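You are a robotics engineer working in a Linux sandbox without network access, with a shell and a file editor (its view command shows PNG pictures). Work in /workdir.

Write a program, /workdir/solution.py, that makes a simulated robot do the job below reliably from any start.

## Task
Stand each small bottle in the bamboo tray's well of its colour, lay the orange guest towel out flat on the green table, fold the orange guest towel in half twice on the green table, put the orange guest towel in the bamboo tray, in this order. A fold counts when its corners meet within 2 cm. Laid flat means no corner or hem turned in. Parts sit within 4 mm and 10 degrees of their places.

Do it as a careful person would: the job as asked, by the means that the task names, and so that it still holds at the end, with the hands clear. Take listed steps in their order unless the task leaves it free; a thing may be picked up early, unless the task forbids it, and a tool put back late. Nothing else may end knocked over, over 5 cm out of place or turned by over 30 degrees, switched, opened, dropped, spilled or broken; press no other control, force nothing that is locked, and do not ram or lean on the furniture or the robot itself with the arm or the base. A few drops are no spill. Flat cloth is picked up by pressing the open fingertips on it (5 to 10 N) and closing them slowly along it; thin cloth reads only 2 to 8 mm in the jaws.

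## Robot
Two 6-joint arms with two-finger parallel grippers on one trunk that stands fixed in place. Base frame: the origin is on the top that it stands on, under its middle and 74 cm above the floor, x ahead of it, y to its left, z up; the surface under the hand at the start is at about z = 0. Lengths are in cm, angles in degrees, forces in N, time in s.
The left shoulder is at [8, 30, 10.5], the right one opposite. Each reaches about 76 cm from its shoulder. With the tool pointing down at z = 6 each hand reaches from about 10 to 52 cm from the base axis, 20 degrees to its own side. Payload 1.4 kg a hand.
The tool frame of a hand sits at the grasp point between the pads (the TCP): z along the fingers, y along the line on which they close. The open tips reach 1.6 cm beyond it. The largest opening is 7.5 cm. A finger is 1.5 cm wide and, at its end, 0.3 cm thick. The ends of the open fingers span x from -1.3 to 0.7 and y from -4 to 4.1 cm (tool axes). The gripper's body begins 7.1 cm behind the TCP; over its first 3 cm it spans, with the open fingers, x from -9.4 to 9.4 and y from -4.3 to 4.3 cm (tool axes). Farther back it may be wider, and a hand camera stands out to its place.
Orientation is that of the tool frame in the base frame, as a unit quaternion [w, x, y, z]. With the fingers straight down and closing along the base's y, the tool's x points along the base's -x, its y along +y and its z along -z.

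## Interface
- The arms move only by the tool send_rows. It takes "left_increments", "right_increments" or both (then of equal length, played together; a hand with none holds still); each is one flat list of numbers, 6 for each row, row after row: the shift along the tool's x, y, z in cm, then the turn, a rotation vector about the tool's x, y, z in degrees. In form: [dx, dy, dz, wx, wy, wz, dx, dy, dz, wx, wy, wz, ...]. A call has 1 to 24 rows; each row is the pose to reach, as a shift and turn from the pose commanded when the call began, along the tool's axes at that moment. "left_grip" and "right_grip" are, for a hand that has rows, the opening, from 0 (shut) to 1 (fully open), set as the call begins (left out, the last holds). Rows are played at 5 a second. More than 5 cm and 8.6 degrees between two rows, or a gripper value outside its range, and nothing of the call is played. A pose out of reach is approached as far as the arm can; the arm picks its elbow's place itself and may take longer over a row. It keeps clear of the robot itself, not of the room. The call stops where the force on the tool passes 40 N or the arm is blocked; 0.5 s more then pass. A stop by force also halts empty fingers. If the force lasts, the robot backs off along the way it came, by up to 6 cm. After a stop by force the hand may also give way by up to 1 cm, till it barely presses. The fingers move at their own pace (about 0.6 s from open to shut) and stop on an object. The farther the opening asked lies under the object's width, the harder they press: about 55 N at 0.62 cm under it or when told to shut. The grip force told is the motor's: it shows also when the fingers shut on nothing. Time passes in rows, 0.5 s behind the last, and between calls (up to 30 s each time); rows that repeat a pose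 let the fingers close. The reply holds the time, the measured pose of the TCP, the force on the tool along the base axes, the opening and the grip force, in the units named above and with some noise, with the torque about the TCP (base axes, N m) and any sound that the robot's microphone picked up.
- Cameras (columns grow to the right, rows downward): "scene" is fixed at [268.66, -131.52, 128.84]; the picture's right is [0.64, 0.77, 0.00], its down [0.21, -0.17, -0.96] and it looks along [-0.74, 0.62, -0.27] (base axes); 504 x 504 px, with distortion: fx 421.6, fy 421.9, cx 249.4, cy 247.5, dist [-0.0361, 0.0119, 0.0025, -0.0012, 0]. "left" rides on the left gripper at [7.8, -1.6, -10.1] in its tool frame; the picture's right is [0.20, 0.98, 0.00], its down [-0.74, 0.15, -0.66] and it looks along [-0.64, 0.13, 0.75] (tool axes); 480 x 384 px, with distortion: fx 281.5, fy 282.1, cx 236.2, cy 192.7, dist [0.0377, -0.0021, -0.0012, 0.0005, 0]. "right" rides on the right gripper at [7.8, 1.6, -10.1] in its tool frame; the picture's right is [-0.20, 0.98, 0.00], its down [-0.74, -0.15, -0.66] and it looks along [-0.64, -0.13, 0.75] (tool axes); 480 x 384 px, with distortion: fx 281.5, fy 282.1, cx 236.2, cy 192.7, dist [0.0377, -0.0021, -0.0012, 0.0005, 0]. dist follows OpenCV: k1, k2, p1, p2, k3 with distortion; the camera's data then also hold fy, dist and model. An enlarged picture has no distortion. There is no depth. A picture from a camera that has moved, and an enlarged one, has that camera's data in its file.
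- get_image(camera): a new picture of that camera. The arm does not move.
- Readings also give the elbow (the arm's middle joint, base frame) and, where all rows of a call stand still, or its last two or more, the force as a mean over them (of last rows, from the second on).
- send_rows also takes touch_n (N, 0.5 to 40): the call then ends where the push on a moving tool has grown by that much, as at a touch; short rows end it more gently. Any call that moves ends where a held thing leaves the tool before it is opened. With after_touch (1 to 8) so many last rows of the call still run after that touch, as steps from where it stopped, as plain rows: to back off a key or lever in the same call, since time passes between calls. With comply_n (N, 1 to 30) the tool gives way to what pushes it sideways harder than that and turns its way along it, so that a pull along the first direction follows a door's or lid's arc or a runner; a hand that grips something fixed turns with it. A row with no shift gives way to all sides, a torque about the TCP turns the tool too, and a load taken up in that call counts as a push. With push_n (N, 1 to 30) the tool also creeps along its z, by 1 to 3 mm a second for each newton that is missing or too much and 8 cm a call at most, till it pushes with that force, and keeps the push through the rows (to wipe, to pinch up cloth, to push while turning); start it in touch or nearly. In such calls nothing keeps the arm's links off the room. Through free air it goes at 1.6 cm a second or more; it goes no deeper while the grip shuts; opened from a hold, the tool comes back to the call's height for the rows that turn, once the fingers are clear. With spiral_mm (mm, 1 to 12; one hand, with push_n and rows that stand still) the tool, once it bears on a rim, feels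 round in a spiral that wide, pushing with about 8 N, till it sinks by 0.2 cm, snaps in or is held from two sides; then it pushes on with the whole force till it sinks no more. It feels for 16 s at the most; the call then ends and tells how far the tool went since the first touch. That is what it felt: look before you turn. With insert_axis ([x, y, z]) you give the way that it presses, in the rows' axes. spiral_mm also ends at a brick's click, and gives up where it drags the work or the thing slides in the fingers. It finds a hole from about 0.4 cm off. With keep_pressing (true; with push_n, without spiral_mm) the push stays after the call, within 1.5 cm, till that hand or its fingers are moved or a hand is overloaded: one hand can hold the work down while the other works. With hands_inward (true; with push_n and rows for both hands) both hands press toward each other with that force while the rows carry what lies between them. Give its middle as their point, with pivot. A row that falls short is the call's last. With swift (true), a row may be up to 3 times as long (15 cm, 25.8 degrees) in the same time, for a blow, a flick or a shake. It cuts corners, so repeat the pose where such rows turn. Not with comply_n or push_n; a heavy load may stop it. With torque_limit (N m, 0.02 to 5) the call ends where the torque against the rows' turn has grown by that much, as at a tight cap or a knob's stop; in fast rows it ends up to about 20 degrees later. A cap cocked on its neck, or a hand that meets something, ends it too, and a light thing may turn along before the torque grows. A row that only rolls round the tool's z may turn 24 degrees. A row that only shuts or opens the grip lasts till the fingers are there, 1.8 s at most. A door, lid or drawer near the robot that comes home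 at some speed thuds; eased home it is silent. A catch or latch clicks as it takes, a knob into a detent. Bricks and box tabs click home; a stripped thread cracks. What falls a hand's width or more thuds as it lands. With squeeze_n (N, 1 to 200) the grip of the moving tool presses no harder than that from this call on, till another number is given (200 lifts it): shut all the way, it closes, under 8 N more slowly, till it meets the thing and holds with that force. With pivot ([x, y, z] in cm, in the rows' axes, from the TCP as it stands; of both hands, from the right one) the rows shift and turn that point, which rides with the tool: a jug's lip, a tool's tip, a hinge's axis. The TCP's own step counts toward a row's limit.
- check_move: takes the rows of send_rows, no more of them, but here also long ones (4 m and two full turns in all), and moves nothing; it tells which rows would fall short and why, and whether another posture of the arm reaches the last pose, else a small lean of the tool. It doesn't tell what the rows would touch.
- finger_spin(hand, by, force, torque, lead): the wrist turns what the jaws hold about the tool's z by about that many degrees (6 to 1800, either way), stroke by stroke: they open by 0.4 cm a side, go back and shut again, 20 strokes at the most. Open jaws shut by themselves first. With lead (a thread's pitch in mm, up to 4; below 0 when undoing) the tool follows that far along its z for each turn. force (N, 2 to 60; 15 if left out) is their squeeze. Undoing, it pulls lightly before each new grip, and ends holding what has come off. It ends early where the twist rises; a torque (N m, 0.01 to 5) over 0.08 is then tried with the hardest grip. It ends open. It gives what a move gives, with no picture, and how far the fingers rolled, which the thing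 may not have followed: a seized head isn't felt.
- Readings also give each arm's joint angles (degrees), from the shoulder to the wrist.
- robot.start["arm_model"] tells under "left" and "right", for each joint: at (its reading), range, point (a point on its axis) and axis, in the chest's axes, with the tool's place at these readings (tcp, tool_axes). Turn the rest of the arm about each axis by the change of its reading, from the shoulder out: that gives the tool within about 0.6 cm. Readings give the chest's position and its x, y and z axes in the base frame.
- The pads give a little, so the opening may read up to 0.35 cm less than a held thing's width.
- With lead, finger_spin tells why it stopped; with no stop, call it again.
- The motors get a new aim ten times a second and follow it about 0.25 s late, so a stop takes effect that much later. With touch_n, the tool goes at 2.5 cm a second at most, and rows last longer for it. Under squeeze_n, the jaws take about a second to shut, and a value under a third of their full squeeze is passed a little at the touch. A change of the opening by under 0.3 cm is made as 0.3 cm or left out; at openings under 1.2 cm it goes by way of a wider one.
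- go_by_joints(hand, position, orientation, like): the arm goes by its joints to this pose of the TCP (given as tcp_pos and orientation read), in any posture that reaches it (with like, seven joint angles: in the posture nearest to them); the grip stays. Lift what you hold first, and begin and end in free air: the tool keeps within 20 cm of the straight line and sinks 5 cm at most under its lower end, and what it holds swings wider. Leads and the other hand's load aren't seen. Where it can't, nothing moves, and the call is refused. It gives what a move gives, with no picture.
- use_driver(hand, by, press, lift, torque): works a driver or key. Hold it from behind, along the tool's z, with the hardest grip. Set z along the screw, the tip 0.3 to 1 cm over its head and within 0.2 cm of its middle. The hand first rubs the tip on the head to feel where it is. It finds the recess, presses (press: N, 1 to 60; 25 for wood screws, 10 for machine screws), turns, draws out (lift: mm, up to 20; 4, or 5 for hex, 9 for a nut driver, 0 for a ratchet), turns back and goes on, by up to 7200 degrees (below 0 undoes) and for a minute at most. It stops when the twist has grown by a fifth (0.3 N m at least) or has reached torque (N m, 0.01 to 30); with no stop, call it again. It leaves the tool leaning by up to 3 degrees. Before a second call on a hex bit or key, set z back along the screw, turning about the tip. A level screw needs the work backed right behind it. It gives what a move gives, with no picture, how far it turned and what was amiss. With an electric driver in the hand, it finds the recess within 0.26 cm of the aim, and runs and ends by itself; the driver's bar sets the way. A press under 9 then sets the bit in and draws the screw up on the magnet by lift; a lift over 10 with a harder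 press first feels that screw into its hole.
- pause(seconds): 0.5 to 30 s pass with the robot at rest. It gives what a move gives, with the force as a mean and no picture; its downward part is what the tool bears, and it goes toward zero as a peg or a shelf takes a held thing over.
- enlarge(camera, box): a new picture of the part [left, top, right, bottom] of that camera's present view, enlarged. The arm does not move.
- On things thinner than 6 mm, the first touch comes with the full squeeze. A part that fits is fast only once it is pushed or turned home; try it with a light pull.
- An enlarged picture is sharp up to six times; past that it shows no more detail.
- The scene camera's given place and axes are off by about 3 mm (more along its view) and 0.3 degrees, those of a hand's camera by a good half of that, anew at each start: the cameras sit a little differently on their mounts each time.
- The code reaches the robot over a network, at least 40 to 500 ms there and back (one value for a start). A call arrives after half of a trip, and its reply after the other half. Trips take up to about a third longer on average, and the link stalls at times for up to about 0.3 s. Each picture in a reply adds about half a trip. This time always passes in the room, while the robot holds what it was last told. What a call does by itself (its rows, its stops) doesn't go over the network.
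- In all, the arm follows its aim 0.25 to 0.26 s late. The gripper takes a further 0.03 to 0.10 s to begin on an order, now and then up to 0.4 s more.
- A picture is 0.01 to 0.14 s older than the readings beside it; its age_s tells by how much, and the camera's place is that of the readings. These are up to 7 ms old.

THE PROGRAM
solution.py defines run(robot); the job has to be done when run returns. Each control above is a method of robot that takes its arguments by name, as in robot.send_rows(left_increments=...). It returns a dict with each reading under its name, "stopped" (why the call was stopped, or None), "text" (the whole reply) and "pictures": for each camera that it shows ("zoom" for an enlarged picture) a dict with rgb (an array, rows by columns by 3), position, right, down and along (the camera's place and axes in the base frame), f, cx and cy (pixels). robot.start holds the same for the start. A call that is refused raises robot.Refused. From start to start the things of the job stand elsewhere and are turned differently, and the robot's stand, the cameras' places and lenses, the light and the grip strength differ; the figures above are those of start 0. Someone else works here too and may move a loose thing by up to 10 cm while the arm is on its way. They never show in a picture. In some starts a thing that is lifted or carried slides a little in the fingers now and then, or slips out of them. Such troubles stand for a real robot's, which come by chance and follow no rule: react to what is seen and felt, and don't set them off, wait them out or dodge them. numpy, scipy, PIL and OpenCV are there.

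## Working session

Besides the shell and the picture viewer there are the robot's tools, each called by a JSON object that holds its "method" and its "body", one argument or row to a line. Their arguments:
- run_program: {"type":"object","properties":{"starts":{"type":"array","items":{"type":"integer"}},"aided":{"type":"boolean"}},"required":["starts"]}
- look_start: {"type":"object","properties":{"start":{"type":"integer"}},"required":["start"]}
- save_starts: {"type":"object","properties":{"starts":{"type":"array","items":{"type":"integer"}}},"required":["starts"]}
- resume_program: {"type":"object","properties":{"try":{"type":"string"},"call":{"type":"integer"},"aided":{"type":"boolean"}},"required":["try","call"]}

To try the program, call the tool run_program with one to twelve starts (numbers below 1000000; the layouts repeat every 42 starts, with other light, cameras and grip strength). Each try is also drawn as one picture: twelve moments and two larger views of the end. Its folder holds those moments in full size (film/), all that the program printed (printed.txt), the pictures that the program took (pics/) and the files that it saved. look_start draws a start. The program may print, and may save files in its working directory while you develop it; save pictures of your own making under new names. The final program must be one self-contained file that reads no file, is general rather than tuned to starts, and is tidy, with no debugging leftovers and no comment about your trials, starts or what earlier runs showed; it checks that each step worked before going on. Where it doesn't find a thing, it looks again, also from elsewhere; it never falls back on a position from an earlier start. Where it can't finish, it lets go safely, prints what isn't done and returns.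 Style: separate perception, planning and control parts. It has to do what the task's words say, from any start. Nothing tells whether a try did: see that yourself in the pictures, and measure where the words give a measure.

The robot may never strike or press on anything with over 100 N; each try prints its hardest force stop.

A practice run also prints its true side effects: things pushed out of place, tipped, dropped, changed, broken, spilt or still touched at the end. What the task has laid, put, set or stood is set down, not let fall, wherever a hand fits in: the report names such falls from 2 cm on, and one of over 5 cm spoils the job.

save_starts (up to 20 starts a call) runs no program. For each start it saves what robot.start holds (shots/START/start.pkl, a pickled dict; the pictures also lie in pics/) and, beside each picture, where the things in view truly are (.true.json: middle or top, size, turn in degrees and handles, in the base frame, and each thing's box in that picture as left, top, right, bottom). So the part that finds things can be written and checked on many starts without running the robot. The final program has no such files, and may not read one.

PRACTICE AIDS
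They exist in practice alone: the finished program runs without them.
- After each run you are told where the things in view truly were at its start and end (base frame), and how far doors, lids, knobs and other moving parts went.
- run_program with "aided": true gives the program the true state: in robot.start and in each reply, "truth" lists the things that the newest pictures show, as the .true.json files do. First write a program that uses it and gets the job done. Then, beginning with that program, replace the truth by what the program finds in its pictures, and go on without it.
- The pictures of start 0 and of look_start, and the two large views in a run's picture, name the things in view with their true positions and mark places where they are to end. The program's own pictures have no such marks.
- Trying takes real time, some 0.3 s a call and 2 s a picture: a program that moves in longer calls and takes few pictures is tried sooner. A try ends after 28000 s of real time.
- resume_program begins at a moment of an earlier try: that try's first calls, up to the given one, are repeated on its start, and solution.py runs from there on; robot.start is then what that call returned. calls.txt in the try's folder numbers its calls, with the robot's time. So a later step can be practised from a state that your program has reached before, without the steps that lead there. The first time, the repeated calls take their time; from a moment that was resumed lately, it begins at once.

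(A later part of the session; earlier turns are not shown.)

```bash
cd /workdir && ls && wc -l src/*.py && cat build.sh && cat src/60_towel.py
```

```text
__pycache__
bt.py
build.sh
cal0.pkl
cal0.py
cal1.py
cal2.pkl
chk.pkl
col0.py
col3.pkl
dev.py
ed.py
exp
fake.py
kin0.py
lay.py
lay2.py
lib0.py
lm.py
mont.py
mrun.py
off.py
p1.py
p2.py
p3.py
p4.py
p5.py
per0.py
pics
pm.py
pnp0.py
runs
shots
sim.py
slides.pkl
solution.py
sph.pkl
src
start0
stops.py
summ.py
t1.py
t10.py
t11.py
t12.py
t13.py
t14.py
t15.py
t16.py
t17.py
t18.py
t19.py
t2.py
t20.py
t21.py
t22.py
t23.py
t24.py
t25.py
t26.py
t27.py
t28.py
t29.py
t3.py
t30.py
t31.py
t32.py
t33.py
t34.py
t35.py
t36.py
t37.py
t38.py
t39.py
t4.py
t40.py
t41.py
t42.py
t43.py
t44.py
t45.py
t46.py
t47.py
t48.py
t49.py
t5.py
t50.py
t51.py
t52.py
t53.py
t54.py
t55.py
t6.py
t7.py
t8.py
t9.py
tcal.py
tcal2.py
tcal3.py
tcal4.py
tcal5.py
tcal6.py
tcal7.py
tcol.py
tcol2.py
tcol3.py
tmap.py
tr.py
view
   347 src/10_geometry.py
   309 src/20_perception.py
   103 src/22_map.py
   114 src/24_outline.py
    99 src/30_planning.py
   128 src/32_plan_bottles.py
   287 src/34_plan_towel.py
   116 src/40_control.py
    66 src/45_skills.py
   173 src/50_survey.py
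   242 src/55_bottles.py
   362 src/60_towel.py
    19 src/70_main.py
  2365 total
#!/bin/bash
# build.sh [dev files...] : concatenates the sources (and dev files) into solution.py
cd /workdir; cat src/[0-9]*.py "$@" > solution.py; python3 -c "import ast;ast.parse(open('solution.py').read())"


class ClothSkills:
    """Looking at the towel, pinching it, carrying it and letting it go."""

    def __init__(self, skills, scene):
        self.skills, self.scene = skills, scene
        self.outline = None
        self.held, self.twists = {}, {}

    def clearance(self, hand, neighbour=None):
        arm, blocks = self.skills.arms[hand], self.scene.blocks()
        return lambda joints: arm.clearance(joints, blocks, neighbour, PINCH_OPENING, floor=-1.5)

    def holds(self, hand):
        return 0.12 < self.skills.width(hand) < 3.0

    def tips(self, hand):
        return fingertips(*self.skills.pose(hand))

    def span(self):
        return norm(self.tips("left") - self.tips("right"))

    def views_of(self, hand, targets, count):
        """Steep views from different places that together show the points, each if they can twice."""
        skills = self.skills
        joints, shown, fineness = skills.viewpoints(hand, at_height(targets, 0), (30, 52), 60)
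        places = skills.arms[hand].camera(joints)[0]
        worth = shown * np.sqrt(np.maximum(fineness, 0)) * unit(places[:, None] - at_height(targets, 0))[..., 2] ** 2
        views, seen, apart = [], np.zeros(len(targets)), np.ones(len(joints))
        while len(views) < count and shown.any():
            best = (worth @ 0.1 ** seen * apart / np.sum(0.1 ** seen) - joint_distance(joints, skills.joints(hand)) / 2000).argmax()
            views.append(skills.view_from(hand, joints[best]))
            seen, apart = seen + shown[best], np.minimum(apart, 0.3 + norm(places - places[best]) / 25)
        return views

    def look(self, targets, layers=1):
        """Takes the towel's outline round some points, with more views of any stretch of it that was hidden."""
        hand, views = nearest_hand(targets.mean(axis=0)), []
        self.skills.park(OTHER[hand])
        for count in (2, 1, 1, 1):
            views += self.views_of(hand, targets, count)
            self.outline = Outline(views, self.scene.table, layers)
            if len(self.outline.hidden) < 5:
                break
            targets = (self.outline.hidden[::5, None] + 4 * direction(np.arange(0, 360, 90))).reshape(-1, 2)
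        self.skills.park(hand)
        return self.outline

    def shift_seen(self, hand, point, guess=np.zeros(2), reach=2.0):
        """How far the towel's border round a point lies from where it was, if this hand's camera shows it."""
        view = self.skills.snap(hand)
        if view.sample(view.lit, at_height(self.outline.border_near(point) + guess, TOWEL_THICKNESS)).mean() < 0.6:
            return guess
        return self.outline.shift_to(Outline([view], self.scene.table, self.outline.layers), point, guess, reach)

    def plan(self, choices):
        """The best pinches and postures for some hands, while any other hand is parked."""
        bodies = {hand: None if OTHER[hand] in choices else self.skills.arms[OTHER[hand]].all_spheres(parked(OTHER[hand])) for hand in choices}
        return plan_pinches(self.skills.arms, choices, {hand: self.clearance(hand, bodies[hand]) for hand in choices})

    def approach(self, grips, exact):
        """Brings the open hands above their (pinch, posture) grips; gives the poses that a last look calls for."""
        skills = self.skills
        if grips is None:
            raise Setback("the hands can't get at the towel")
        poses = {hand: skills.arms[hand].pose(joints) for hand, (_, joints) in grips.items()}
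        for hand in sorted(poses, key=lambda hand: -norm(poses[hand][0] - skills.arms[hand].base)):
            pinch, joints = grips[hand]
            skills.travel(hand, hovering(skills.arms[hand], joints), pinch.opening)
        for hand, (pinch, _) in grips.items():
            try:
                shift = pinch.inward * (self.shift_seen(hand, pinch.point) @ pinch.inward)
                poses[hand] = poses[hand][0] + at_height(shift, 0), poses[hand][1]
            except Setback:
                if exact:
                    raise
        return poses

    def take(self, grips, exact=True):
        """Presses the open fingertips down, closes them along the cloth and lifts it a little."""
        skills, poses = self.skills, self.approach(grips, exact)
        if not skills.glide({hand: [(place + 4 * UP, axes), (place + 1.6 * UP, axes)] for hand, (place, axes) in poses.items()}, 2.0):
            raise Setback("something is in the way of the towel")
        skills.glide({hand: [(place + 1.0 * UP, axes)] for hand, (place, axes) in poses.items()}, SLOW)
        down = unit(np.sum([-UP @ axes for _, axes in poses.values()], axis=0))
        skills.hold_still(poses, 8, push_n=PINCH_PUSH, insert_axis=down.tolist())
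        self.held = {hand: pinch for hand, (pinch, _) in grips.items()}
        self.shut()
        skills.shift(dict.fromkeys(poses, 2.5 * UP))
        self.twists = self.twists_of(grips)
        if not all(map(self.holds, poses)):
            raise Setback("the pinch did not take the towel")

    def shut(self):
        """On several layers the hand follows the closing jaws, so that the finger on the cloth does not drag the top one."""
        skills = self.skills
        for hand, pinch in self.held.items():
            openings = np.linspace(pinch.opening, 0.5 * pinch.layers, 4)
            for before, after in zip(openings, openings[1:]) if pinch.layers > 1 else ():
                skills.shift({hand: at_height(pinch.inward * (before - after) / 2, 0)}, grips={hand: after if after > openings[-1] else 0})
        skills.set_jaws(dict.fromkeys(self.held, 0), 4)

    @staticmethod
    def line(tips):
        return heading(tips["left"] - tips["right"]) if len(tips) == 2 else 0.0

    def twists_of(self, grips):
        """Each hand's yaw against the line between the hands."""
        line = self.line({hand: pinch.point for hand, (pinch, _) in grips.items()})
        return {hand: yaw_and_slant(self.skills.arms[hand].pose(joints)[1])[0] - line for hand, (_, joints) in grips.items()}

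    def plan_way(self, starts, ways, twists):
        """Joint paths that take the fingertips through waypoints; two hands also turn with the line between them."""
        skills, hands = self.skills, list(ways)
        arms = [skills.arms[hand] for hand in hands]
        keys = np.stack([[[*fingertips(*arm.pose(starts[arm.hand])), 0], *with_turns(ways[arm.hand])] for arm in arms], axis=1)
        counts = 1 + (norm(np.diff(keys[..., :3], axis=0)).max(axis=1) / 3).astype(int)
        steps = np.concatenate([keys[:1]] + [np.linspace(a, b, count + 1)[1:] for a, b, count in zip(keys, keys[1:], counts)])
        tips = steps[..., :3]
        yaws = np.reshape(self.line(dict(zip(hands, tips.swapaxes(0, 1)))), (-1, 1)) + steps[..., 3] + [twists[hand] for hand in hands]

        def gaps(joints):
            bodies = {hand: arm.all_spheres(joints[..., i, :], PINCH_OPENING) for i, (hand, arm) in enumerate(zip(hands, arms))}
            return np.stack([self.clearance(hand, bodies.get(OTHER[hand], skills.body(OTHER[hand])))(joints[..., i, :])
                             for i, hand in enumerate(hands)], -1)

        paths = plan_carrying(arms, [starts[hand] for hand in hands], tips, yaws, gaps)
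        if Arm.joint_margin(paths[1:]).min() < -1 or np.abs(np.diff(paths, axis=0)).max() > 40 or gaps(paths).min() < min(gaps(paths[0]).min() - 0.3, 0):
            raise Setback("there is no clear way for the hands with the towel")
        return dict(zip(hands, paths.swapaxes(0, 1)))

    def carry(self, ways, pace=3.0, checked=True):
        arrived = self.skills.follow(self.plan_way({hand: self.skills.joints(hand) for hand in ways}, ways, self.twists), pace)
        self.twists = {hand: self.twists[hand] + with_turns(way)[-1, 3] for hand, way in ways.items()}
        if checked and not all(map(self.holds, ways)):
            raise Setback("the towel has slipped from the fingers")
        if not arrived:
            raise Setback("a hand with the towel was stopped on its way")

    def let_go(self, away):
        """Opens the jaws and draws the fingers away from the edge that they held, so that it falls flat."""
        skills, held, self.held = self.skills, self.held, {}
        skills.set_jaws({hand: pinch.opening for hand, pinch in held.items()}, 3)
        places = {hand: skills.pose(hand)[0] + at_height(1.5 * away, 1.0) for hand in held}
        skills.glide({hand: [(place, None), (at_height(place, max(place[2], HOVER)), None)] for hand, place in places.items()}, 2.5)


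class TowelWork(ClothSkills):
    """Spreads the towel, folds it and puts it in the tray."""

    def __init__(self, skills, scene):
        super().__init__(skills, scene)
        self.site = self.expected = None
        self.smooth_end, self.missed = 0, []

    def run(self):
        """Takes the step that is due, and after each looks how far the work has got."""
        steps, stage, stalls = (self.spread, self.halve, self.quarter, self.stow), 0, 0
        persist(self.prepare, 3, self.skills.withdraw)
        for _ in range(TOWEL_MOVES):
            try:
                steps[stage]()
            except Setback as setback:
                print(f"Trying again: {setback}.")
                persist(self.free_hands, 2)
            reached = persist(lambda: self.review(stage), 3, self.search)
            stalls = stalls + 1 if reached == stage else 0
            stage = reached if stalls <= stage else 0
            if stage == len(steps):
                return
        raise Setback("the towel does not come to lie as it should")

    def prepare(self):
        views = self.scene.map_middle()
        self.site = plan_site(self.skills.arms.values(), self.scene.table)
        self.look(Outline(views, self.scene.table).border[::15])

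    def search(self):
        """Finds the towel where it was not expected."""
        self.skills.withdraw()
        place, layers = self.expected
        self.expected = Outline(self.scene.scan(), self.scene.table, layers).sheet(place.yaw), layers

    def review(self, stage):
        """The stage reached after a step: the next one, the same one, or else the very first."""
        place, layers = self.expected
        ahead, left = np.mgrid[-1:1:9j, -1:1:5j].reshape(2, -1) * (place.size[:, None] / 2 + 2)
        self.look(place.point(ahead, left), layers)
        return next((reached for reached in (stage + 1, stage) if reached and self.has_reached(reached)), 0)

    def sheet(self):
        return self.outline.sheet(self.expected[0].yaw)

    def has_reached(self, stage):
        if stage == 4:
            return self.scene.tray.side_distance(self.outline.border).max() < 0.5
        return self.sheet().measures(*SHEET_SIZES[stage], 1.4 if stage == 1 else 2.0) and self.scene.table.clutter.side_distance(self.outline.border).min() > -0.7

    def abreast(self, frame, span, stages):
        """Waypoints for the holding hands side by side, from (ahead, height) in a frame."""
        return {hand: [frame.point(ahead, SIDE[hand] * span / 2, z) for ahead, z in stages] for hand in self.held}

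    def plan_pair(self, left, right):
        wanted = across(unit(left.tip - right.tip))
        return self.plan({"left": list(corner_pinches(left, wanted)), "right": list(corner_pinches(right, wanted))})

    def choose_corners(self):
        """Grips at the two corners that are most like the ends of a short edge, by choice where the towel lies smooth."""
        def cost_of(pair):
            tips = np.array([corner.tip for corner in pair])
            failures = sum(np.sum(norm(tips - point) < 3.5) for point in self.missed)
            return pair_cost(*pair) + self.skills.random.uniform() + 2 * failures - self.smooth_end * self.site.local(tips)[:, 0].mean() / 10

        pairs = [(cost_of(pair), pair) for pair in itertools.combinations(self.outline.corners[:9], 2) if norm(pair[0].tip - pair[1].tip) > 12]
        best, least = None, np.inf
        for cost, pair in sorted(pairs, key=lambda entry: entry[0]):
            if cost > least:
                break
            for left, right in (pair, pair[::-1]):
                if left.tip[1] > right.tip[1] - 10:
                    grips, effort = self.plan_pair(left, right)
                    if cost + effort / 15 < least:
                        best, least = grips, cost + effort / 15
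        if best is None:
            raise Setback("the towel shows no two corners that the hands can take")
        return best

    def tension(self):
        self.skills.hold_still(HANDS, 2)
        return (self.skills.force("right") - self.skills.force("left"))[:2] @ across(direction(self.site.yaw))

    def stretch(self):
        """Hangs the towel up and draws the hands apart till its top edge is taut; gives their span."""
        span = min(self.span(), TOWEL_WIDTH - 7)
        ways = self.abreast(self.site, span, [HANGING])
        middle = np.mean([self.tips(hand) for hand in HANDS], axis=0)
        lifted = {hand: at_height(middle + (self.tips(hand) - middle) * span / self.span(), 15) for hand in HANDS}
        self.carry({hand: [lifted[hand], *ways[hand]] for hand in HANDS})
        slack = self.tension()
        while span < WIDEST_SPAN:
            span += 1.5
            self.carry(self.abreast(self.site, span, [HANGING]), 1.0)
            if self.tension() > slack + 7:
                break
        return self.span() - 1.0

    def lay(self, layings):
        """Lets the hanging towel down in the first of some (frame, span, stages) ways that the arms can go."""
        starts = {hand: self.skills.joints(hand) for hand in self.held}
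        for frame, span, stages in layings:
            try:
                self.plan_way(starts, self.abreast(frame, span, stages), self.twists)
            except Setback:
                continue
            self.carry(self.abreast(frame, span, stages[:1]), 1.5)
            self.skills.hold_still(self.held, 4)
            self.carry(self.abreast(frame, span, stages[1:]), 2.5)
            return self.let_go(-direction(frame.yaw))
        raise Setback("there is no way to lay the towel down")

    def spread(self):
        """Hangs the towel from two corners and lays it down again.

        The edge that hung free comes to lie smooth. So unless the hands seem to hold the ends of a short edge,
        that free edge is laid within their reach, to be taken next.
        """
        self.expected = ideal_sheet(self.site.centre, self.site.yaw, SHEET_SIZES[1]), 1
        grips = self.choose_corners()
        self.missed += [pinch.point for pinch, _ in grips.values()]
        self.take(grips, exact=False)
        end, self.smooth_end, self.missed = self.smooth_end, 0, []
        span = self.stretch()
        whole = end >= 0 and abs(span - (TOWEL_WIDTH - 2 * PINCH_INSET)) < 2.4
        self.lay(plan_layings(self.site, span, whole))
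        self.smooth_end = -1 if whole else int(span < TOWEL_WIDTH)

    def free_hands(self):
        """Lowers what is still held onto the site, lets it go and draws both arms back."""
        skills = self.skills
        if any(self.holds(hand) and self.tips(hand)[2] > 5 for hand in self.held):
            tips = np.mean([self.tips(hand) for hand in self.held], axis=0)
            stages = [(np.clip(self.site.local(tips)[0], -12, 12), min(tips[2], 35)), (-14, 2)]
            try:
                self.carry(self.abreast(self.site, 22, stages), 2.5, checked=False)
            except Setback:
                skills.glide({hand: [(at_height(skills.pose(hand)[0], 5), None)] for hand in self.held}, SLOW, touch_n=20)
        if self.held:
            self.let_go(-direction(self.site.yaw))
        skills.withdraw()

    def rehearse(self, pinches, *legs):
        """Grips for some pinches, or None if the arms can't go on from there through the legs' waypoints."""
        grips = self.plan({hand: [(pinch, 0)] for hand, pinch in pinches.items()})[0]
        if grips is None:
            return None
        starts, twists = {hand: joints for hand, (_, joints) in grips.items()}, self.twists_of(grips)
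        try:
            for ways in ({hand: [at_height(pinch.point, 2.5)] for hand, pinch in pinches.items()}, *legs):
                starts = {hand: path[-1] for hand, path in self.plan_way(starts, ways, twists).items()}
                twists = {hand: twists[hand] + with_turns(way)[-1, 3] for hand, way in ways.items()}
        except Setback:
            return None
        return grips

    def fold(self, fold, grips):
        """Turns the pinched edge over; before it lands, each hand looks where its goal has got to."""
        self.take(grips)
        self.carry(fold.waypoints()[0], 2.0)
        shifts = {hand: self.shift_seen(hand, fold.goals[hand], -fold.pull * fold.way, 6.0 if fold.pull else 2.5) for hand in HANDS}
        if not fold.pull:
            shifts = {hand: fold.way * (shift @ fold.way) for hand, shift in shifts.items()}
        self.carry(fold.waypoints(shifts)[1], 1.5)
        self.let_go(fold.way)

    def tow(self, pinch, way):
        """Pulls the towel along with whichever hand can go the whole way; False if neither can."""
        for hand in HANDS:
            grips = self.rehearse({hand: pinch}, {hand: way})
            if grips is not None:
                self.take(grips)
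                self.carry({hand: way}, 1.5)
                self.let_go(-direction(heading(pinch.inward) + way[-1][3]))
                return True
        return False

    def halve(self):
        """The corners are pinched aslant, which keeps the wrists apart and the cameras off the arms."""
        sheet = self.sheet()
        for spare, twists in itertools.product((0, 4), ((30, 30), (45, 30), (30, 45), (60, 30), (30, 60), (15, 15))):
            fold = plan_first_fold(self.skills.arms, sheet, dict(zip(HANDS, twists)), spare)
            grips = self.rehearse_fold(fold)
            if grips is not None:
                self.expected = ideal_sheet(sheet.point(TOWEL_LENGTH / 4 - fold.pull, 0)[:2], sheet.yaw, SHEET_SIZES[2]), 2
                return self.fold(fold, grips)
        raise Setback("the hands can't fold the towel where it lies")

    def rehearse_fold(self, fold):
        return self.rehearse(fold.pinches, *fold.waypoints())

    def quarter(self):
        """Folds the halved towel again, or first swings it round to where that is easier."""
        sheet, table = self.sheet(), self.scene.table
        fold = plan_second_fold(sheet)
        grips, tried = self.rehearse_fold(fold), []
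        for cost, pinch, way, place in plan_turnings(sheet, table):
            if len(tried) > 15 or grips is not None and cost > awkwardness(sheet, table) - 2:
                break
            if all(norm(place.centre - other.centre) + abs(place.yaw - other.yaw) / 4 > 2 for other in tried):
                tried.append(place)
                self.expected = ideal_sheet(place.centre, place.yaw, SHEET_SIZES[2]), 2
                if self.rehearse_fold(plan_second_fold(self.expected[0])) is not None and self.tow(pinch, way):
                    return
        self.expected = ideal_sheet(sheet.point(0, -sheet.size[1] / 4)[:2], sheet.yaw, SHEET_SIZES[3]), 4
        self.fold(fold, grips)

    def stow(self):
        self.scene.find_tray()
        sheet, tray = self.sheet(), self.scene.tray
        self.expected = ideal_sheet(tray.bed, heading(tray.along), SHEET_SIZES[3]), 4
        if not self.tow(*plan_stowing(sheet, tray)):
            raise Setback("neither hand can take the towel to the tray")
```

```bash
cd /workdir && cat src/24_outline.py && cat src/34_plan_towel.py
```

```text
FINE_STEP = 0.2
FINE_CELLS = MAP_ORIGIN + np.moveaxis(np.indices((375, 841)), 0, -1) * FINE_STEP


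@dataclass
class Corner:
    """A corner of the outline: its edges' directions, how far they run straight, and how unlike the cloth's own it is."""
    tip: np.ndarray
    edges: np.ndarray
    runs: np.ndarray
    doubt: float


@dataclass
class Sheet(Site):
    """A rectangle of cloth: its size along and across its heading, and its corners by (end, side), each 1 or -1."""
    size: np.ndarray
    corners: dict
    raggedness: float

    def measures(self, length, width, tolerance):
        """Is it a neat rectangle of this size?"""
        tips = np.array([corner.tip for corner in self.corners.values()]).reshape(2, 2, 2)
        errors = np.concatenate([norm(tips[0] - tips[1]) - length, norm(tips[:, 0] - tips[:, 1]) - width])
        return np.abs(errors).max() < tolerance and self.raggedness < tolerance


def ideal_sheet(centre, yaw, size):
    frame, axes = Site(centre, yaw), direction(yaw + np.array([0, 90]))
    corners = {key: Corner(frame.point(*np.multiply(key, size) / 2)[:2], -np.array(key)[:, None] * axes, np.array(size), 0.0)
               for key in itertools.product((1, -1), repeat=2)}
    return Sheet(centre, yaw, np.array(size), corners, 0.0)


def fit_line(points):
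    """A point on the line, its direction from the first point to the last, and the points' scatter."""
    middle = points.mean(axis=0)
    _, spreads, axes = np.linalg.svd(points - middle, full_matrices=False)
    return middle, axes[0] * np.sign(axes[0] @ (points[-1] - points[0])), spreads[1] / np.sqrt(len(points))


def straight_run(points):
    """How far a line of points stays near its chord."""
    offsets = points - points[0]
    for end in range(len(points) - 1, 0, -2):
        if np.abs(offsets[:end] @ across(unit(offsets[end]))).max() < 0.5 + end * FINE_STEP / 40:
            return norm(offsets[end])
    return 0.0


class Outline:
    """The towel's shape from above: what some view shows as cloth and none as the table or the tray."""

    def __init__(self, views, table, layers=1):
        self.views, self.layers = views, layers
        levels = [at_height(FINE_CELLS, TOWEL_THICKNESS * (layer - 0.5)) for layer in {1, min(layers, 2)}]
        cloth = np.max([view.sample(view.mask("towel"), levels[0]) for view in views], axis=0) > 0.5
        ground = np.max([view.sample(view.mask("ground") + view.mask("bamboo"), cells) for view in views for cells in levels], axis=0) > 0.5
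        self.mask = ndimage.binary_fill_holes(largest_part(opened(cloth & ~ground & (table.inside(FINE_CELLS) > -3), 1)))
        self.area = self.mask.sum() * FINE_STEP ** 2
        if self.area < 40:
            raise Setback("the towel is not to be seen")
        self.outside = distance_from(self.mask, FINE_STEP)
        self.from_ground = distance_from(ground, FINE_STEP)
        border = max(cv2.findContours(self.mask.astype(np.uint8), cv2.RETR_EXTERNAL, cv2.CHAIN_APPROX_NONE)[0], key=len)
        border = ndimage.gaussian_filter1d(MAP_ORIGIN + border[:, 0, ::-1] * FINE_STEP, 1.0, axis=0, mode="wrap")
        self.border = evenly_spaced(border, int(norm(np.diff(border, axis=0)).sum() / FINE_STEP))
        self.hidden = self.border[self.from_ground(self.border) > 1.0]
        self.corners = sorted(self.find_corners(), key=lambda corner: corner.doubt)

    def find_corners(self, span=15):
        before, after = np.roll(self.border, span, axis=0), np.roll(self.border, -span, axis=0)
        pointedness = (unit(before - self.border) * unit(after - self.border)).sum(axis=1)
        peaks = pointedness == ndimage.maximum_filter1d(pointedness, span + 2, mode="wrap")
        for index in np.flatnonzero(peaks & (pointedness > -0.72) & (self.outside((before + after) / 2) < 0)):
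            sides = [self.border[(index + sign * np.arange(260)) % len(self.border)] for sign in (-1, 1)]
            middles, edges, scatters = map(np.array, zip(*(fit_line(side[4:22]) for side in sides)))
            apex = middles[0] + edges[0] * np.linalg.lstsq(edges.T, middles[1] - middles[0], rcond=None)[0][0]
            bluntness = norm(apex - self.border[index])
            unseen = np.mean([self.from_ground(side[:22]) > 0.7 for side in sides])
            doubt = abs(np.degrees(np.arcsin(edges[0] @ edges[1]))) / 12 + max(bluntness - 0.3, 0) / 0.3 + scatters.sum() / 0.15 + 4 * unseen
            yield Corner(apex if bluntness < 0.7 else self.border[index], edges, np.array([straight_run(side) for side in sides]), doubt)

    def sheet(self, yaw):
        """The rectangle that fits the outline, headed within 45 degrees of a yaw."""
        centre, _, tilt = cv2.minAreaRect(self.border.astype(np.float32))
        frame = Site(np.array(centre), yaw + wrap(4 * (tilt - yaw)) / 4)
        corners = {}
        for key in itertools.product((1, -1), repeat=2):
            furthest = self.border[(frame.local(self.border) @ key).argmax()]
            edges = -np.array(key)[:, None] * direction(frame.yaw + np.array([0, 90]))
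            corners[key] = min(self.corners + [Corner(furthest, edges, np.zeros(2), 9.0)],
                               key=lambda corner: 5 * norm(corner.tip - furthest) + corner.doubt)
        tips = np.array([corner.tip for corner in corners.values()])
        along, sideways = np.transpose(list(corners)) @ tips / 2
        polygon = tips[[0, 1, 3, 2]].astype(np.float32)
        raggedness = max(abs(cv2.pointPolygonTest(polygon, point, True)) for point in self.border[::3].tolist())
        return Sheet(tips.mean(axis=0), heading(along - across(sideways)), norm(np.array([along, sideways])), corners, raggedness)

    def border_near(self, point):
        distances = norm(self.border - point[:2])
        return self.border[distances < distances.min() + 4.0][::2]

    def shift_to(self, later, point, guess, reach):
        """How far the border round a point has moved in a later outline."""
        shifts = plane_grid(guess, reach, FINE_STEP / 2, 0).reshape(-1, 3)[:, :2]
        moved = shifts[:, None] + self.border_near(point)
        misfits = np.minimum(np.abs(later.outside(moved)) + np.maximum(later.from_ground(moved) - 0.8, 0), 1).mean(axis=1)
        best = (misfits + 0.15 * norm(shifts - guess) / reach).argmin()
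        if not misfits[best] < 0.55:
            raise Setback("the towel is not where it was")
        return shifts[best]


PINCH_OPENING, PINCH_PUSH, PINCH_OUTSIDE, PINCH_INSET = 3.6, 7.0, 0.7, 1.5
TOWEL_MOVES, LAYER_SLIP, FOLD_REACH = 24, 1.4, 49.0
SHEET_SIZES = {1: (TOWEL_LENGTH, TOWEL_WIDTH), 2: (21.4, 28.2), 3: (21.5, 14.2)}
CLOTH_HOVER, HANGING, WIDEST_SPAN = 11.0, (12.0, 43.0), 32.0


def rim_of(size):
    return evenly_spaced(np.array([[1, 1], [1, -1], [-1, -1], [-1, 1], [1, 1]]) * size / 2, 100)


def plan_site(arms, table):
    """The place for the flat towel, its length pointing away from the robot: bare, and in both hands' reach."""
    centres = np.mgrid[28:44:0.5, -32:32:0.5].reshape(2, -1).T
    rim = rim_of(SHEET_SIZES[1])
    rim = np.vstack([rim, rim[::5] * 0.7, rim[::10] * 0.3])
    found = []
    for yaw in range(-9, 22, 3):
        frame = Site(np.zeros(2), yaw)
        points = centres[:, None] + frame.point(*rim.T)[:, :2]
        room, inside = table.clutter.side_distance(points).min(axis=1), table.inside(points).min(axis=1)
        costs = 8 * np.maximum(1.2 - room, 0) + 2.5 * np.maximum(0.5 - inside, 0) + 1.5 * np.maximum(3.5 - np.minimum(room, inside), 0)
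        costs += max(yaw / 12, -yaw / 6) + np.maximum(np.abs(centres[:, 1] + 3) - 10, 0) ** 2 / 12
        for arm in arms:
            far, near = (centres + frame.point(end * TOWEL_LENGTH / 2, arm.side * TOWEL_WIDTH / 2)[:2] for end in (1, -1))
            costs += np.maximum(norm(far - arm.base[:2]) - 51, 0) ** 2 / 30 + np.maximum(19 - norm(near), 0) ** 2 / 6
            cramped = np.maximum(1.3 - norm((near - arm.base[:2]) / [9.5, 14.5]), 0)
            costs += 10 * cramped + 100 * np.maximum(cramped - 0.2, 0)
        found.append((costs.min(), Site(centres[costs.argmin()], yaw)))
    return min(found, key=lambda entry: entry[0])[1]


def landing(drop, start, end):
    """(Ahead, height) stages that lay a hanging cloth; they begin shallow, or its hem would buckle under."""
    stages = [(start, drop + 1.5), (start - 0.24 * drop, 0.94 * drop)]
    if start - end < 0.9 * drop:
        return stages + [(end + 2, 0.63 * drop), (end, 1.0)]
    return stages + [(start - 0.41 * drop, 0.83 * drop), (end + 4, 4), (end, 1.0)]


def plan_layings(site, span, whole):
    """Ways to lay the towel, the best first, as (frame, span, stages). A long top edge is turned to run along the site."""
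    flap = Pinch(site.centre, UP).flap
    drop = TOWEL_LENGTH - flap
    if whole:
        for shift, spare in ((0, 5.0), (0, 2.0), (1.5, 2.0), (3, 2.0)):
            yield site, span, landing(drop, TOWEL_LENGTH / 2 + shift + spare, flap + shift - TOWEL_LENGTH / 2)
    if span > TOWEL_WIDTH:
        for turned, shift in itertools.product((-90, 90, -65, 65, -40, 40), (1, 5)):
            yield Site(site.point(shift, 0)[:2], site.yaw + turned), span, landing(TOWEL_WIDTH - flap, 14, -10.5)
    for start, end in ((22, -13), (16, -9)):
        yield site, min(span, TOWEL_WIDTH - 1), landing(drop, start, end)


def turning_over(ends, way, length, layers):
    """Waypoints that fold an edge over a cloth of this length, down onto the ends: those before a last look, and after."""
    top = 2 * layers * TOWEL_THICKNESS
    peak = [(length / 2 - 1.5, 0.69 * length)] if layers == 1 else []
    parts = [*peak, (length / 2 - 0.5, length / 2 - 7), (length / 5, top + 0.22 * length)], [(2.5, top + 3), (0, top + 0.3)]
    return [{hand: [at_height(end - back * way, z) for back, z in part] for hand, end in ends.items()} for part in parts]


@dataclass
class Fold:
    """Pinches, the points of the lower layer that they are to meet, the way there, and how far the cloth is drawn against it."""
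    pinches: dict
    goals: dict
    way: np.ndarray
    length: float
    pull: float = 0.0

    def turn(self, hand):
        """How far a hand turns to end as the mirror image of its pinch."""
        return 2 * wrap(heading(self.way) - heading(self.pinches[hand].inward))

    def outward(self, hand):
        return direction(heading(self.pinches[hand].inward) + self.turn(hand))

    def waypoints(self, shifts=None):
        shifts = shifts or dict.fromkeys(HANDS, -self.pull * self.way)
        ends = {hand: self.goals[hand] + shifts[hand] - self.outward(hand) * pinch.flap for hand, pinch in self.pinches.items()}
        over, down = turning_over(ends, self.way, self.length, self.pinches["left"].layers)
        return {hand: with_turns(points, self.turn(hand) * np.arange(1, len(points) + 1) / len(points)) for hand, points in over.items()}, down


def plan_first_fold(arms, sheet, twists, spare):
    """The near edge onto the far one, which is drawn in to easy reach; a little askew, which the second fold evens out."""
    way, pinches, goals = direction(sheet.yaw), {}, {}
    for hand in HANDS:
        near, far = (sheet.corners[end, SIDE[hand]].tip for end in (-1, 1))
        pinches[hand] = corner_pinch(near, direction(sheet.yaw - 45 * SIDE[hand]), direction(sheet.yaw - twists[hand] * SIDE[hand]))
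        offset = pinches[hand].point - near
        goals[hand] = far + offset - 2 * way * (offset @ way) + (0.35 * SIDE[hand] - LAYER_SLIP) * across(way) + 0.3 * way
    pulls = np.arange(2.0, 18.0)
    beyond = np.max([norm(goals[hand] - np.outer(pulls, way) - arms[hand].base[:2]) for hand in HANDS], axis=0) - FOLD_REACH
    return Fold(pinches, goals, way, TOWEL_LENGTH, pulls[np.maximum(beyond, 0).argmin()] + spare)


def plan_second_fold(sheet):
    """The left side of the halved towel onto the right one, so that the closed side will face the tray."""
    along = direction(sheet.yaw)
    places = {edge: {hand: sheet.corners[SIDE[hand], edge].tip - SIDE[hand] * PINCH_INSET * along for hand in HANDS} for edge in (1, -1)}
    return Fold({hand: Pinch(place, -across(along), 2) for hand, place in places[1].items()},
                {hand: place + 0.4 * across(along) - 0.3 * along for hand, place in places[-1].items()}, -across(along), TOWEL_WIDTH)


def awkwardness(place, table):
    """How badly the halved towel lies for the second fold: the hands hinder each other unless it is turned to the left."""
    ahead, left = place.centre
    wanted = np.interp(left, [-20, 0, 16], [15, 27, 48])
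    room = table.room(place.point(*rim_of(SHEET_SIZES[2]).T)).min()
    return max(wanted - place.yaw, place.yaw - wanted - 10, 0) / 5 + max(abs(ahead - 32.5) - 2.5, 0) / 2 + max(2.5 - room, 0)


def plan_turnings(sheet, table):
    """Straight pulls on the left end of the fold that swing the halved towel round, the best first: (cost, pinch, waypoints, place)."""
    pinch = Pinch(sheet.corners[-1, 1].tip - 3 * across(direction(sheet.yaw)), direction(sheet.yaw), 2)
    hitch, options = pinch.point + 2.5 * pinch.inward, []
    arm = norm(hitch - sheet.centre)
    for bearing in range(140, 250, 10):
        step, lead = direction(sheet.yaw + bearing), heading(hitch - sheet.centre)
        way, turned = [], 0.0
        for distance in range(1, 22):
            turned += np.degrees(step @ across(direction(lead + turned)) / trailing_length(sheet.size, arm))
            way.append([*hitch + distance * step, 3.0, turned])
            place = Site(way[-1][:2] - arm * direction(lead + turned), sheet.yaw + turned)
            options.append((awkwardness(place, table) + distance / 20 + abs(bearing - 180) / 100, pinch, way[::-3][::-1], place))
    return sorted(options, key=lambda option: option[0])


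def trailing_length(size, arm):
    """A flat thing towed at this distance from its middle runs as if on an axle that far behind the hitch."""
    return arm + size @ size / 12 / arm


def plan_stowing(sheet, tray):
    """A pinch at the middle of the closed side, and waypoints that tow the folded towel square over the tray's rim."""
    pinch = Pinch((sheet.corners[1, 1].tip + sheet.corners[-1, 1].tip) / 2, -across(direction(sheet.yaw)), 4)
    bed, length = Site(tray.bed, heading(across(tray.along))), trailing_length(sheet.size, 6.0) - 2
    first = pinch.point + pinch.inward * (length + 3)
    last = bed.point(np.clip(bed.local(first)[0] + 25, -length - 10, -length - 4), 0)[:2]
    handle = norm(last - first) / 3
    curve = BPoly(np.array([first, first - handle * pinch.inward, last - handle * direction(bed.yaw), last])[:, None], [0, 1])
    shares = np.linspace(0, 1, 10)
    leads = unit(curve(shares, 1))
    hitches = np.vstack([at_height(curve(shares) + length * leads, np.minimum(4.5 + 3 * shares, 6)), bed.point(3, 0, 6),
                         bed.point(sheet.size[1] / 2 + 0.7 - pinch.flap, 0, TRAY_TOP + 0.5)])
    return pinch, with_turns(hitches, wrap(np.append(heading(leads), [bed.yaw] * 2) - heading(-pinch.inward)))


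def with_turns(points, turns=0.0):
    """Waypoints with a fourth number: how far the hand is to have turned there."""
    points = np.array(points, float)
    return points if points.shape[1] == 4 else at_radius(points, turns)


def pair_cost(first, second):
    """How unlike the two ends of the towel's short edge two corners of the outline are."""
    chord = second.tip - first.tip
    askew = sum(np.degrees(np.arccos(min((corner.edges @ unit(sign * chord)).max(), 1))) for corner, sign in ((first, 1), (second, -1)))
    spare = TOWEL_WIDTH - norm(chord)
    return first.doubt + second.doubt + min(askew / 25, 3) + max(spare, 0) / 4 + np.clip(-2 * (spare + 1.5), 0, 6)


def slanted_axes(yaw, slant):
    """Tool orientation whose camera looks toward yaw, with the fingers tipped by a plane vector of degrees."""
    return from_rotvec(at_height(-across(slant), 0)) @ tool_axes(yaw)


def yaw_and_slant(axes):
    slant = unit(axes[:2, 2]) * np.degrees(np.arccos(np.clip(-axes[2, 2], -1, 1)))
    return np.array([heading(-(slanted_axes(0, -slant) @ FINGERS_DOWN @ axes)[:, 0]), *slant])


def fingertips(place, axes):
    return place + TIP_REACH * axes[..., 2]


@dataclass
class Pinch:
    """A pinch across an edge of the cloth: one fingertip on the table just outside `point`, the other on the cloth."""
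    point: np.ndarray
    inward: np.ndarray
    layers: int = 1

    @property
    def opening(self):
        return PINCH_OPENING + 0.5 * (self.layers - 1)

    @property
    def flap(self):
        """How far beyond the fingertips the edge comes to lie when it is let go."""
        return self.opening - PINCH_OUTSIDE - 0.85

    def pose(self, yaw, lean):
        """The tool's pose; it tips toward the cloth by as much as the cloth is thick."""
        rise = 0.4 * self.layers - 0.2
        tipped = from_rotvec(at_height(-across(self.inward) * np.degrees(rise / self.opening), 0))
        axes = tipped @ tool_axes(yaw, lean)
        middle = self.point + self.inward * (self.opening / 2 - PINCH_OUTSIDE) - 0.3 * direction(yaw)
        return at_height(middle, rise / 2) - TIP_REACH * axes[..., 2], axes


def corner_pinch(tip, middle, inward):
    """The pinch that closes along `inward` at a corner whose middle runs off along `middle`."""
    return Pinch(tip + PINCH_INSET * np.sqrt(2) * (middle - inward * (middle @ inward)), inward)


def corner_pinches(corner, wanted):
    """The ways to pinch a corner, each with a cost for closing along another direction than the wanted one."""
    middle = unit(corner.edges.sum(axis=0))
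    half = np.degrees(np.arccos(middle @ corner.edges[0]))
    for turned in np.linspace(-1, 1, 5) * min(half, 90 - half):
        inward = direction(heading(middle) + turned)
        yield corner_pinch(corner.tip, middle, inward), np.degrees(np.arccos(min(abs(inward @ wanted), 1))) / 4


def hovering(arm, joints):
    place, axes = arm.pose(joints)
    return arm.reach(at_height(place, CLOTH_HOVER), axes)


def plan_pinches(arms, choices, clearances):
    """For each hand, one of its (pinch, cost) choices and a posture for it, clear of the other hand; and the cost."""
    yaws, leans = np.mgrid[-90:91:180, -12:37:4].reshape(2, -1)
    options = {}
    for hand, pinches in choices.items():
        rated = []
        for pinch, extra in pinches:
            joints, costs = rated_postures(arms[hand], *pinch.pose(heading(pinch.inward) + yaws, leans), clearances[hand])
            rated += zip(costs + extra + np.abs(leans) / 5, itertools.repeat(pinch), joints)
        options[hand] = sorted(rated, key=lambda option: option[0])[:60]
    costs = sum(np.ix_(*([option[0] for option in options[hand]] for hand in options)))
    if len(options) == 2:
        postures = {hand: np.array([option[2] for option in options[hand]]) for hand in options}
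        for stage in (postures, {hand: hovering(arms[hand], joints) for hand, joints in postures.items()}):
            first, second = (arms[hand].all_spheres(joints, PINCH_OPENING)[:, 7:] for hand, joints in stage.items())
            gaps = sphere_gap(first[:, None], second) - 1.0
            costs = np.where(gaps < 0.1, np.inf, costs + 5 * np.maximum(2 - gaps, 0))
    if costs.min() == np.inf:
        return None, np.inf
    best = np.unravel_index(costs.argmin(), costs.shape)
    return {hand: options[hand][index][1:] for hand, index in zip(options, best)}, costs.min()


def plan_carrying(arms, starts, tips, yaws, gaps):
    """Joint paths that take the fingertips of one or both hands through points (step, hand, xyz).

    The hands stay as upright, and as near their yaws (step, hand), as their joints and the gaps allow.
    Each hand's yaw and slant are sought as seen from its shoulder, where they change least.
    """
    bearings = heading(tips - [arm.base for arm in arms])
    first = np.array([yaw_and_slant(turn(2, -bearing) @ arm.pose(joints)[1]) for arm, joints, bearing in zip(arms, starts, bearings[0])])
    firmness = np.interp(tips[..., 2:], [4, 16], [1 / 8, 1 / 30])
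    steps = norm(np.diff(tips, axis=0)).max(axis=1) + 0.3
    smoothing = np.kron(np.diff(np.eye(len(tips)), axis=0) / (3 * np.sqrt(steps))[:, None], np.eye(first.size))

    def postures(angles):
        axes = turn(2, bearings) @ slanted_axes(angles[..., 0], angles[..., 1:])
        places = tips - TIP_REACH * axes[..., 2]
        return np.stack([arm.solve(places[..., i, :], axes[..., i, :, :]) for i, arm in enumerate(arms)], -2)

    def strains(angles):
        joints = postures(angles)
        awry = np.concatenate([wrap(angles[..., :1] + (bearings - yaws)[..., None]), angles[..., 1:]], -1) * firmness
        beyond = np.maximum(7 - np.minimum(joints - JOINT_LOW, JOINT_HIGH - joints), 0)
        close = 4 * np.maximum(1.5 - gaps(joints), 0)[..., None]
        return np.concatenate([awry, beyond, close], -1).reshape(angles.shape[:-2] + (-1,))

    def unpacked(values):
        return np.concatenate([first.ravel(), values]).reshape(tips.shape)

    def misfits(values):
        return np.concatenate([strains(unpacked(values)).ravel(), smoothing @ unpacked(values).ravel()])

    def slopes(values):
        nudges = 0.2 * np.eye(first.size).reshape(-1, 1, *first.shape)
        changes = (strains(unpacked(values) + nudges) - strains(unpacked(values) - nudges)) / 0.4
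        return np.vstack([block_diag(*changes.transpose(1, 2, 0)), smoothing])[:, first.size:]

    guesses = np.tile(first * [1, 0, 0], (40, len(tips), 1, 1))
    guesses[..., 1] = 3.0 * np.arange(40)[:, None, None]
    upright = np.minimum(Arm.joint_margin(postures(guesses)), 5).argmax(axis=0)
    guess = np.take_along_axis(guesses, upright[None, ..., None], 0)[0]
    best = least_squares(misfits, guess[1:].ravel(), slopes, ftol=1e-3, max_nfev=60)
    return postures(unpacked(best.x))
```

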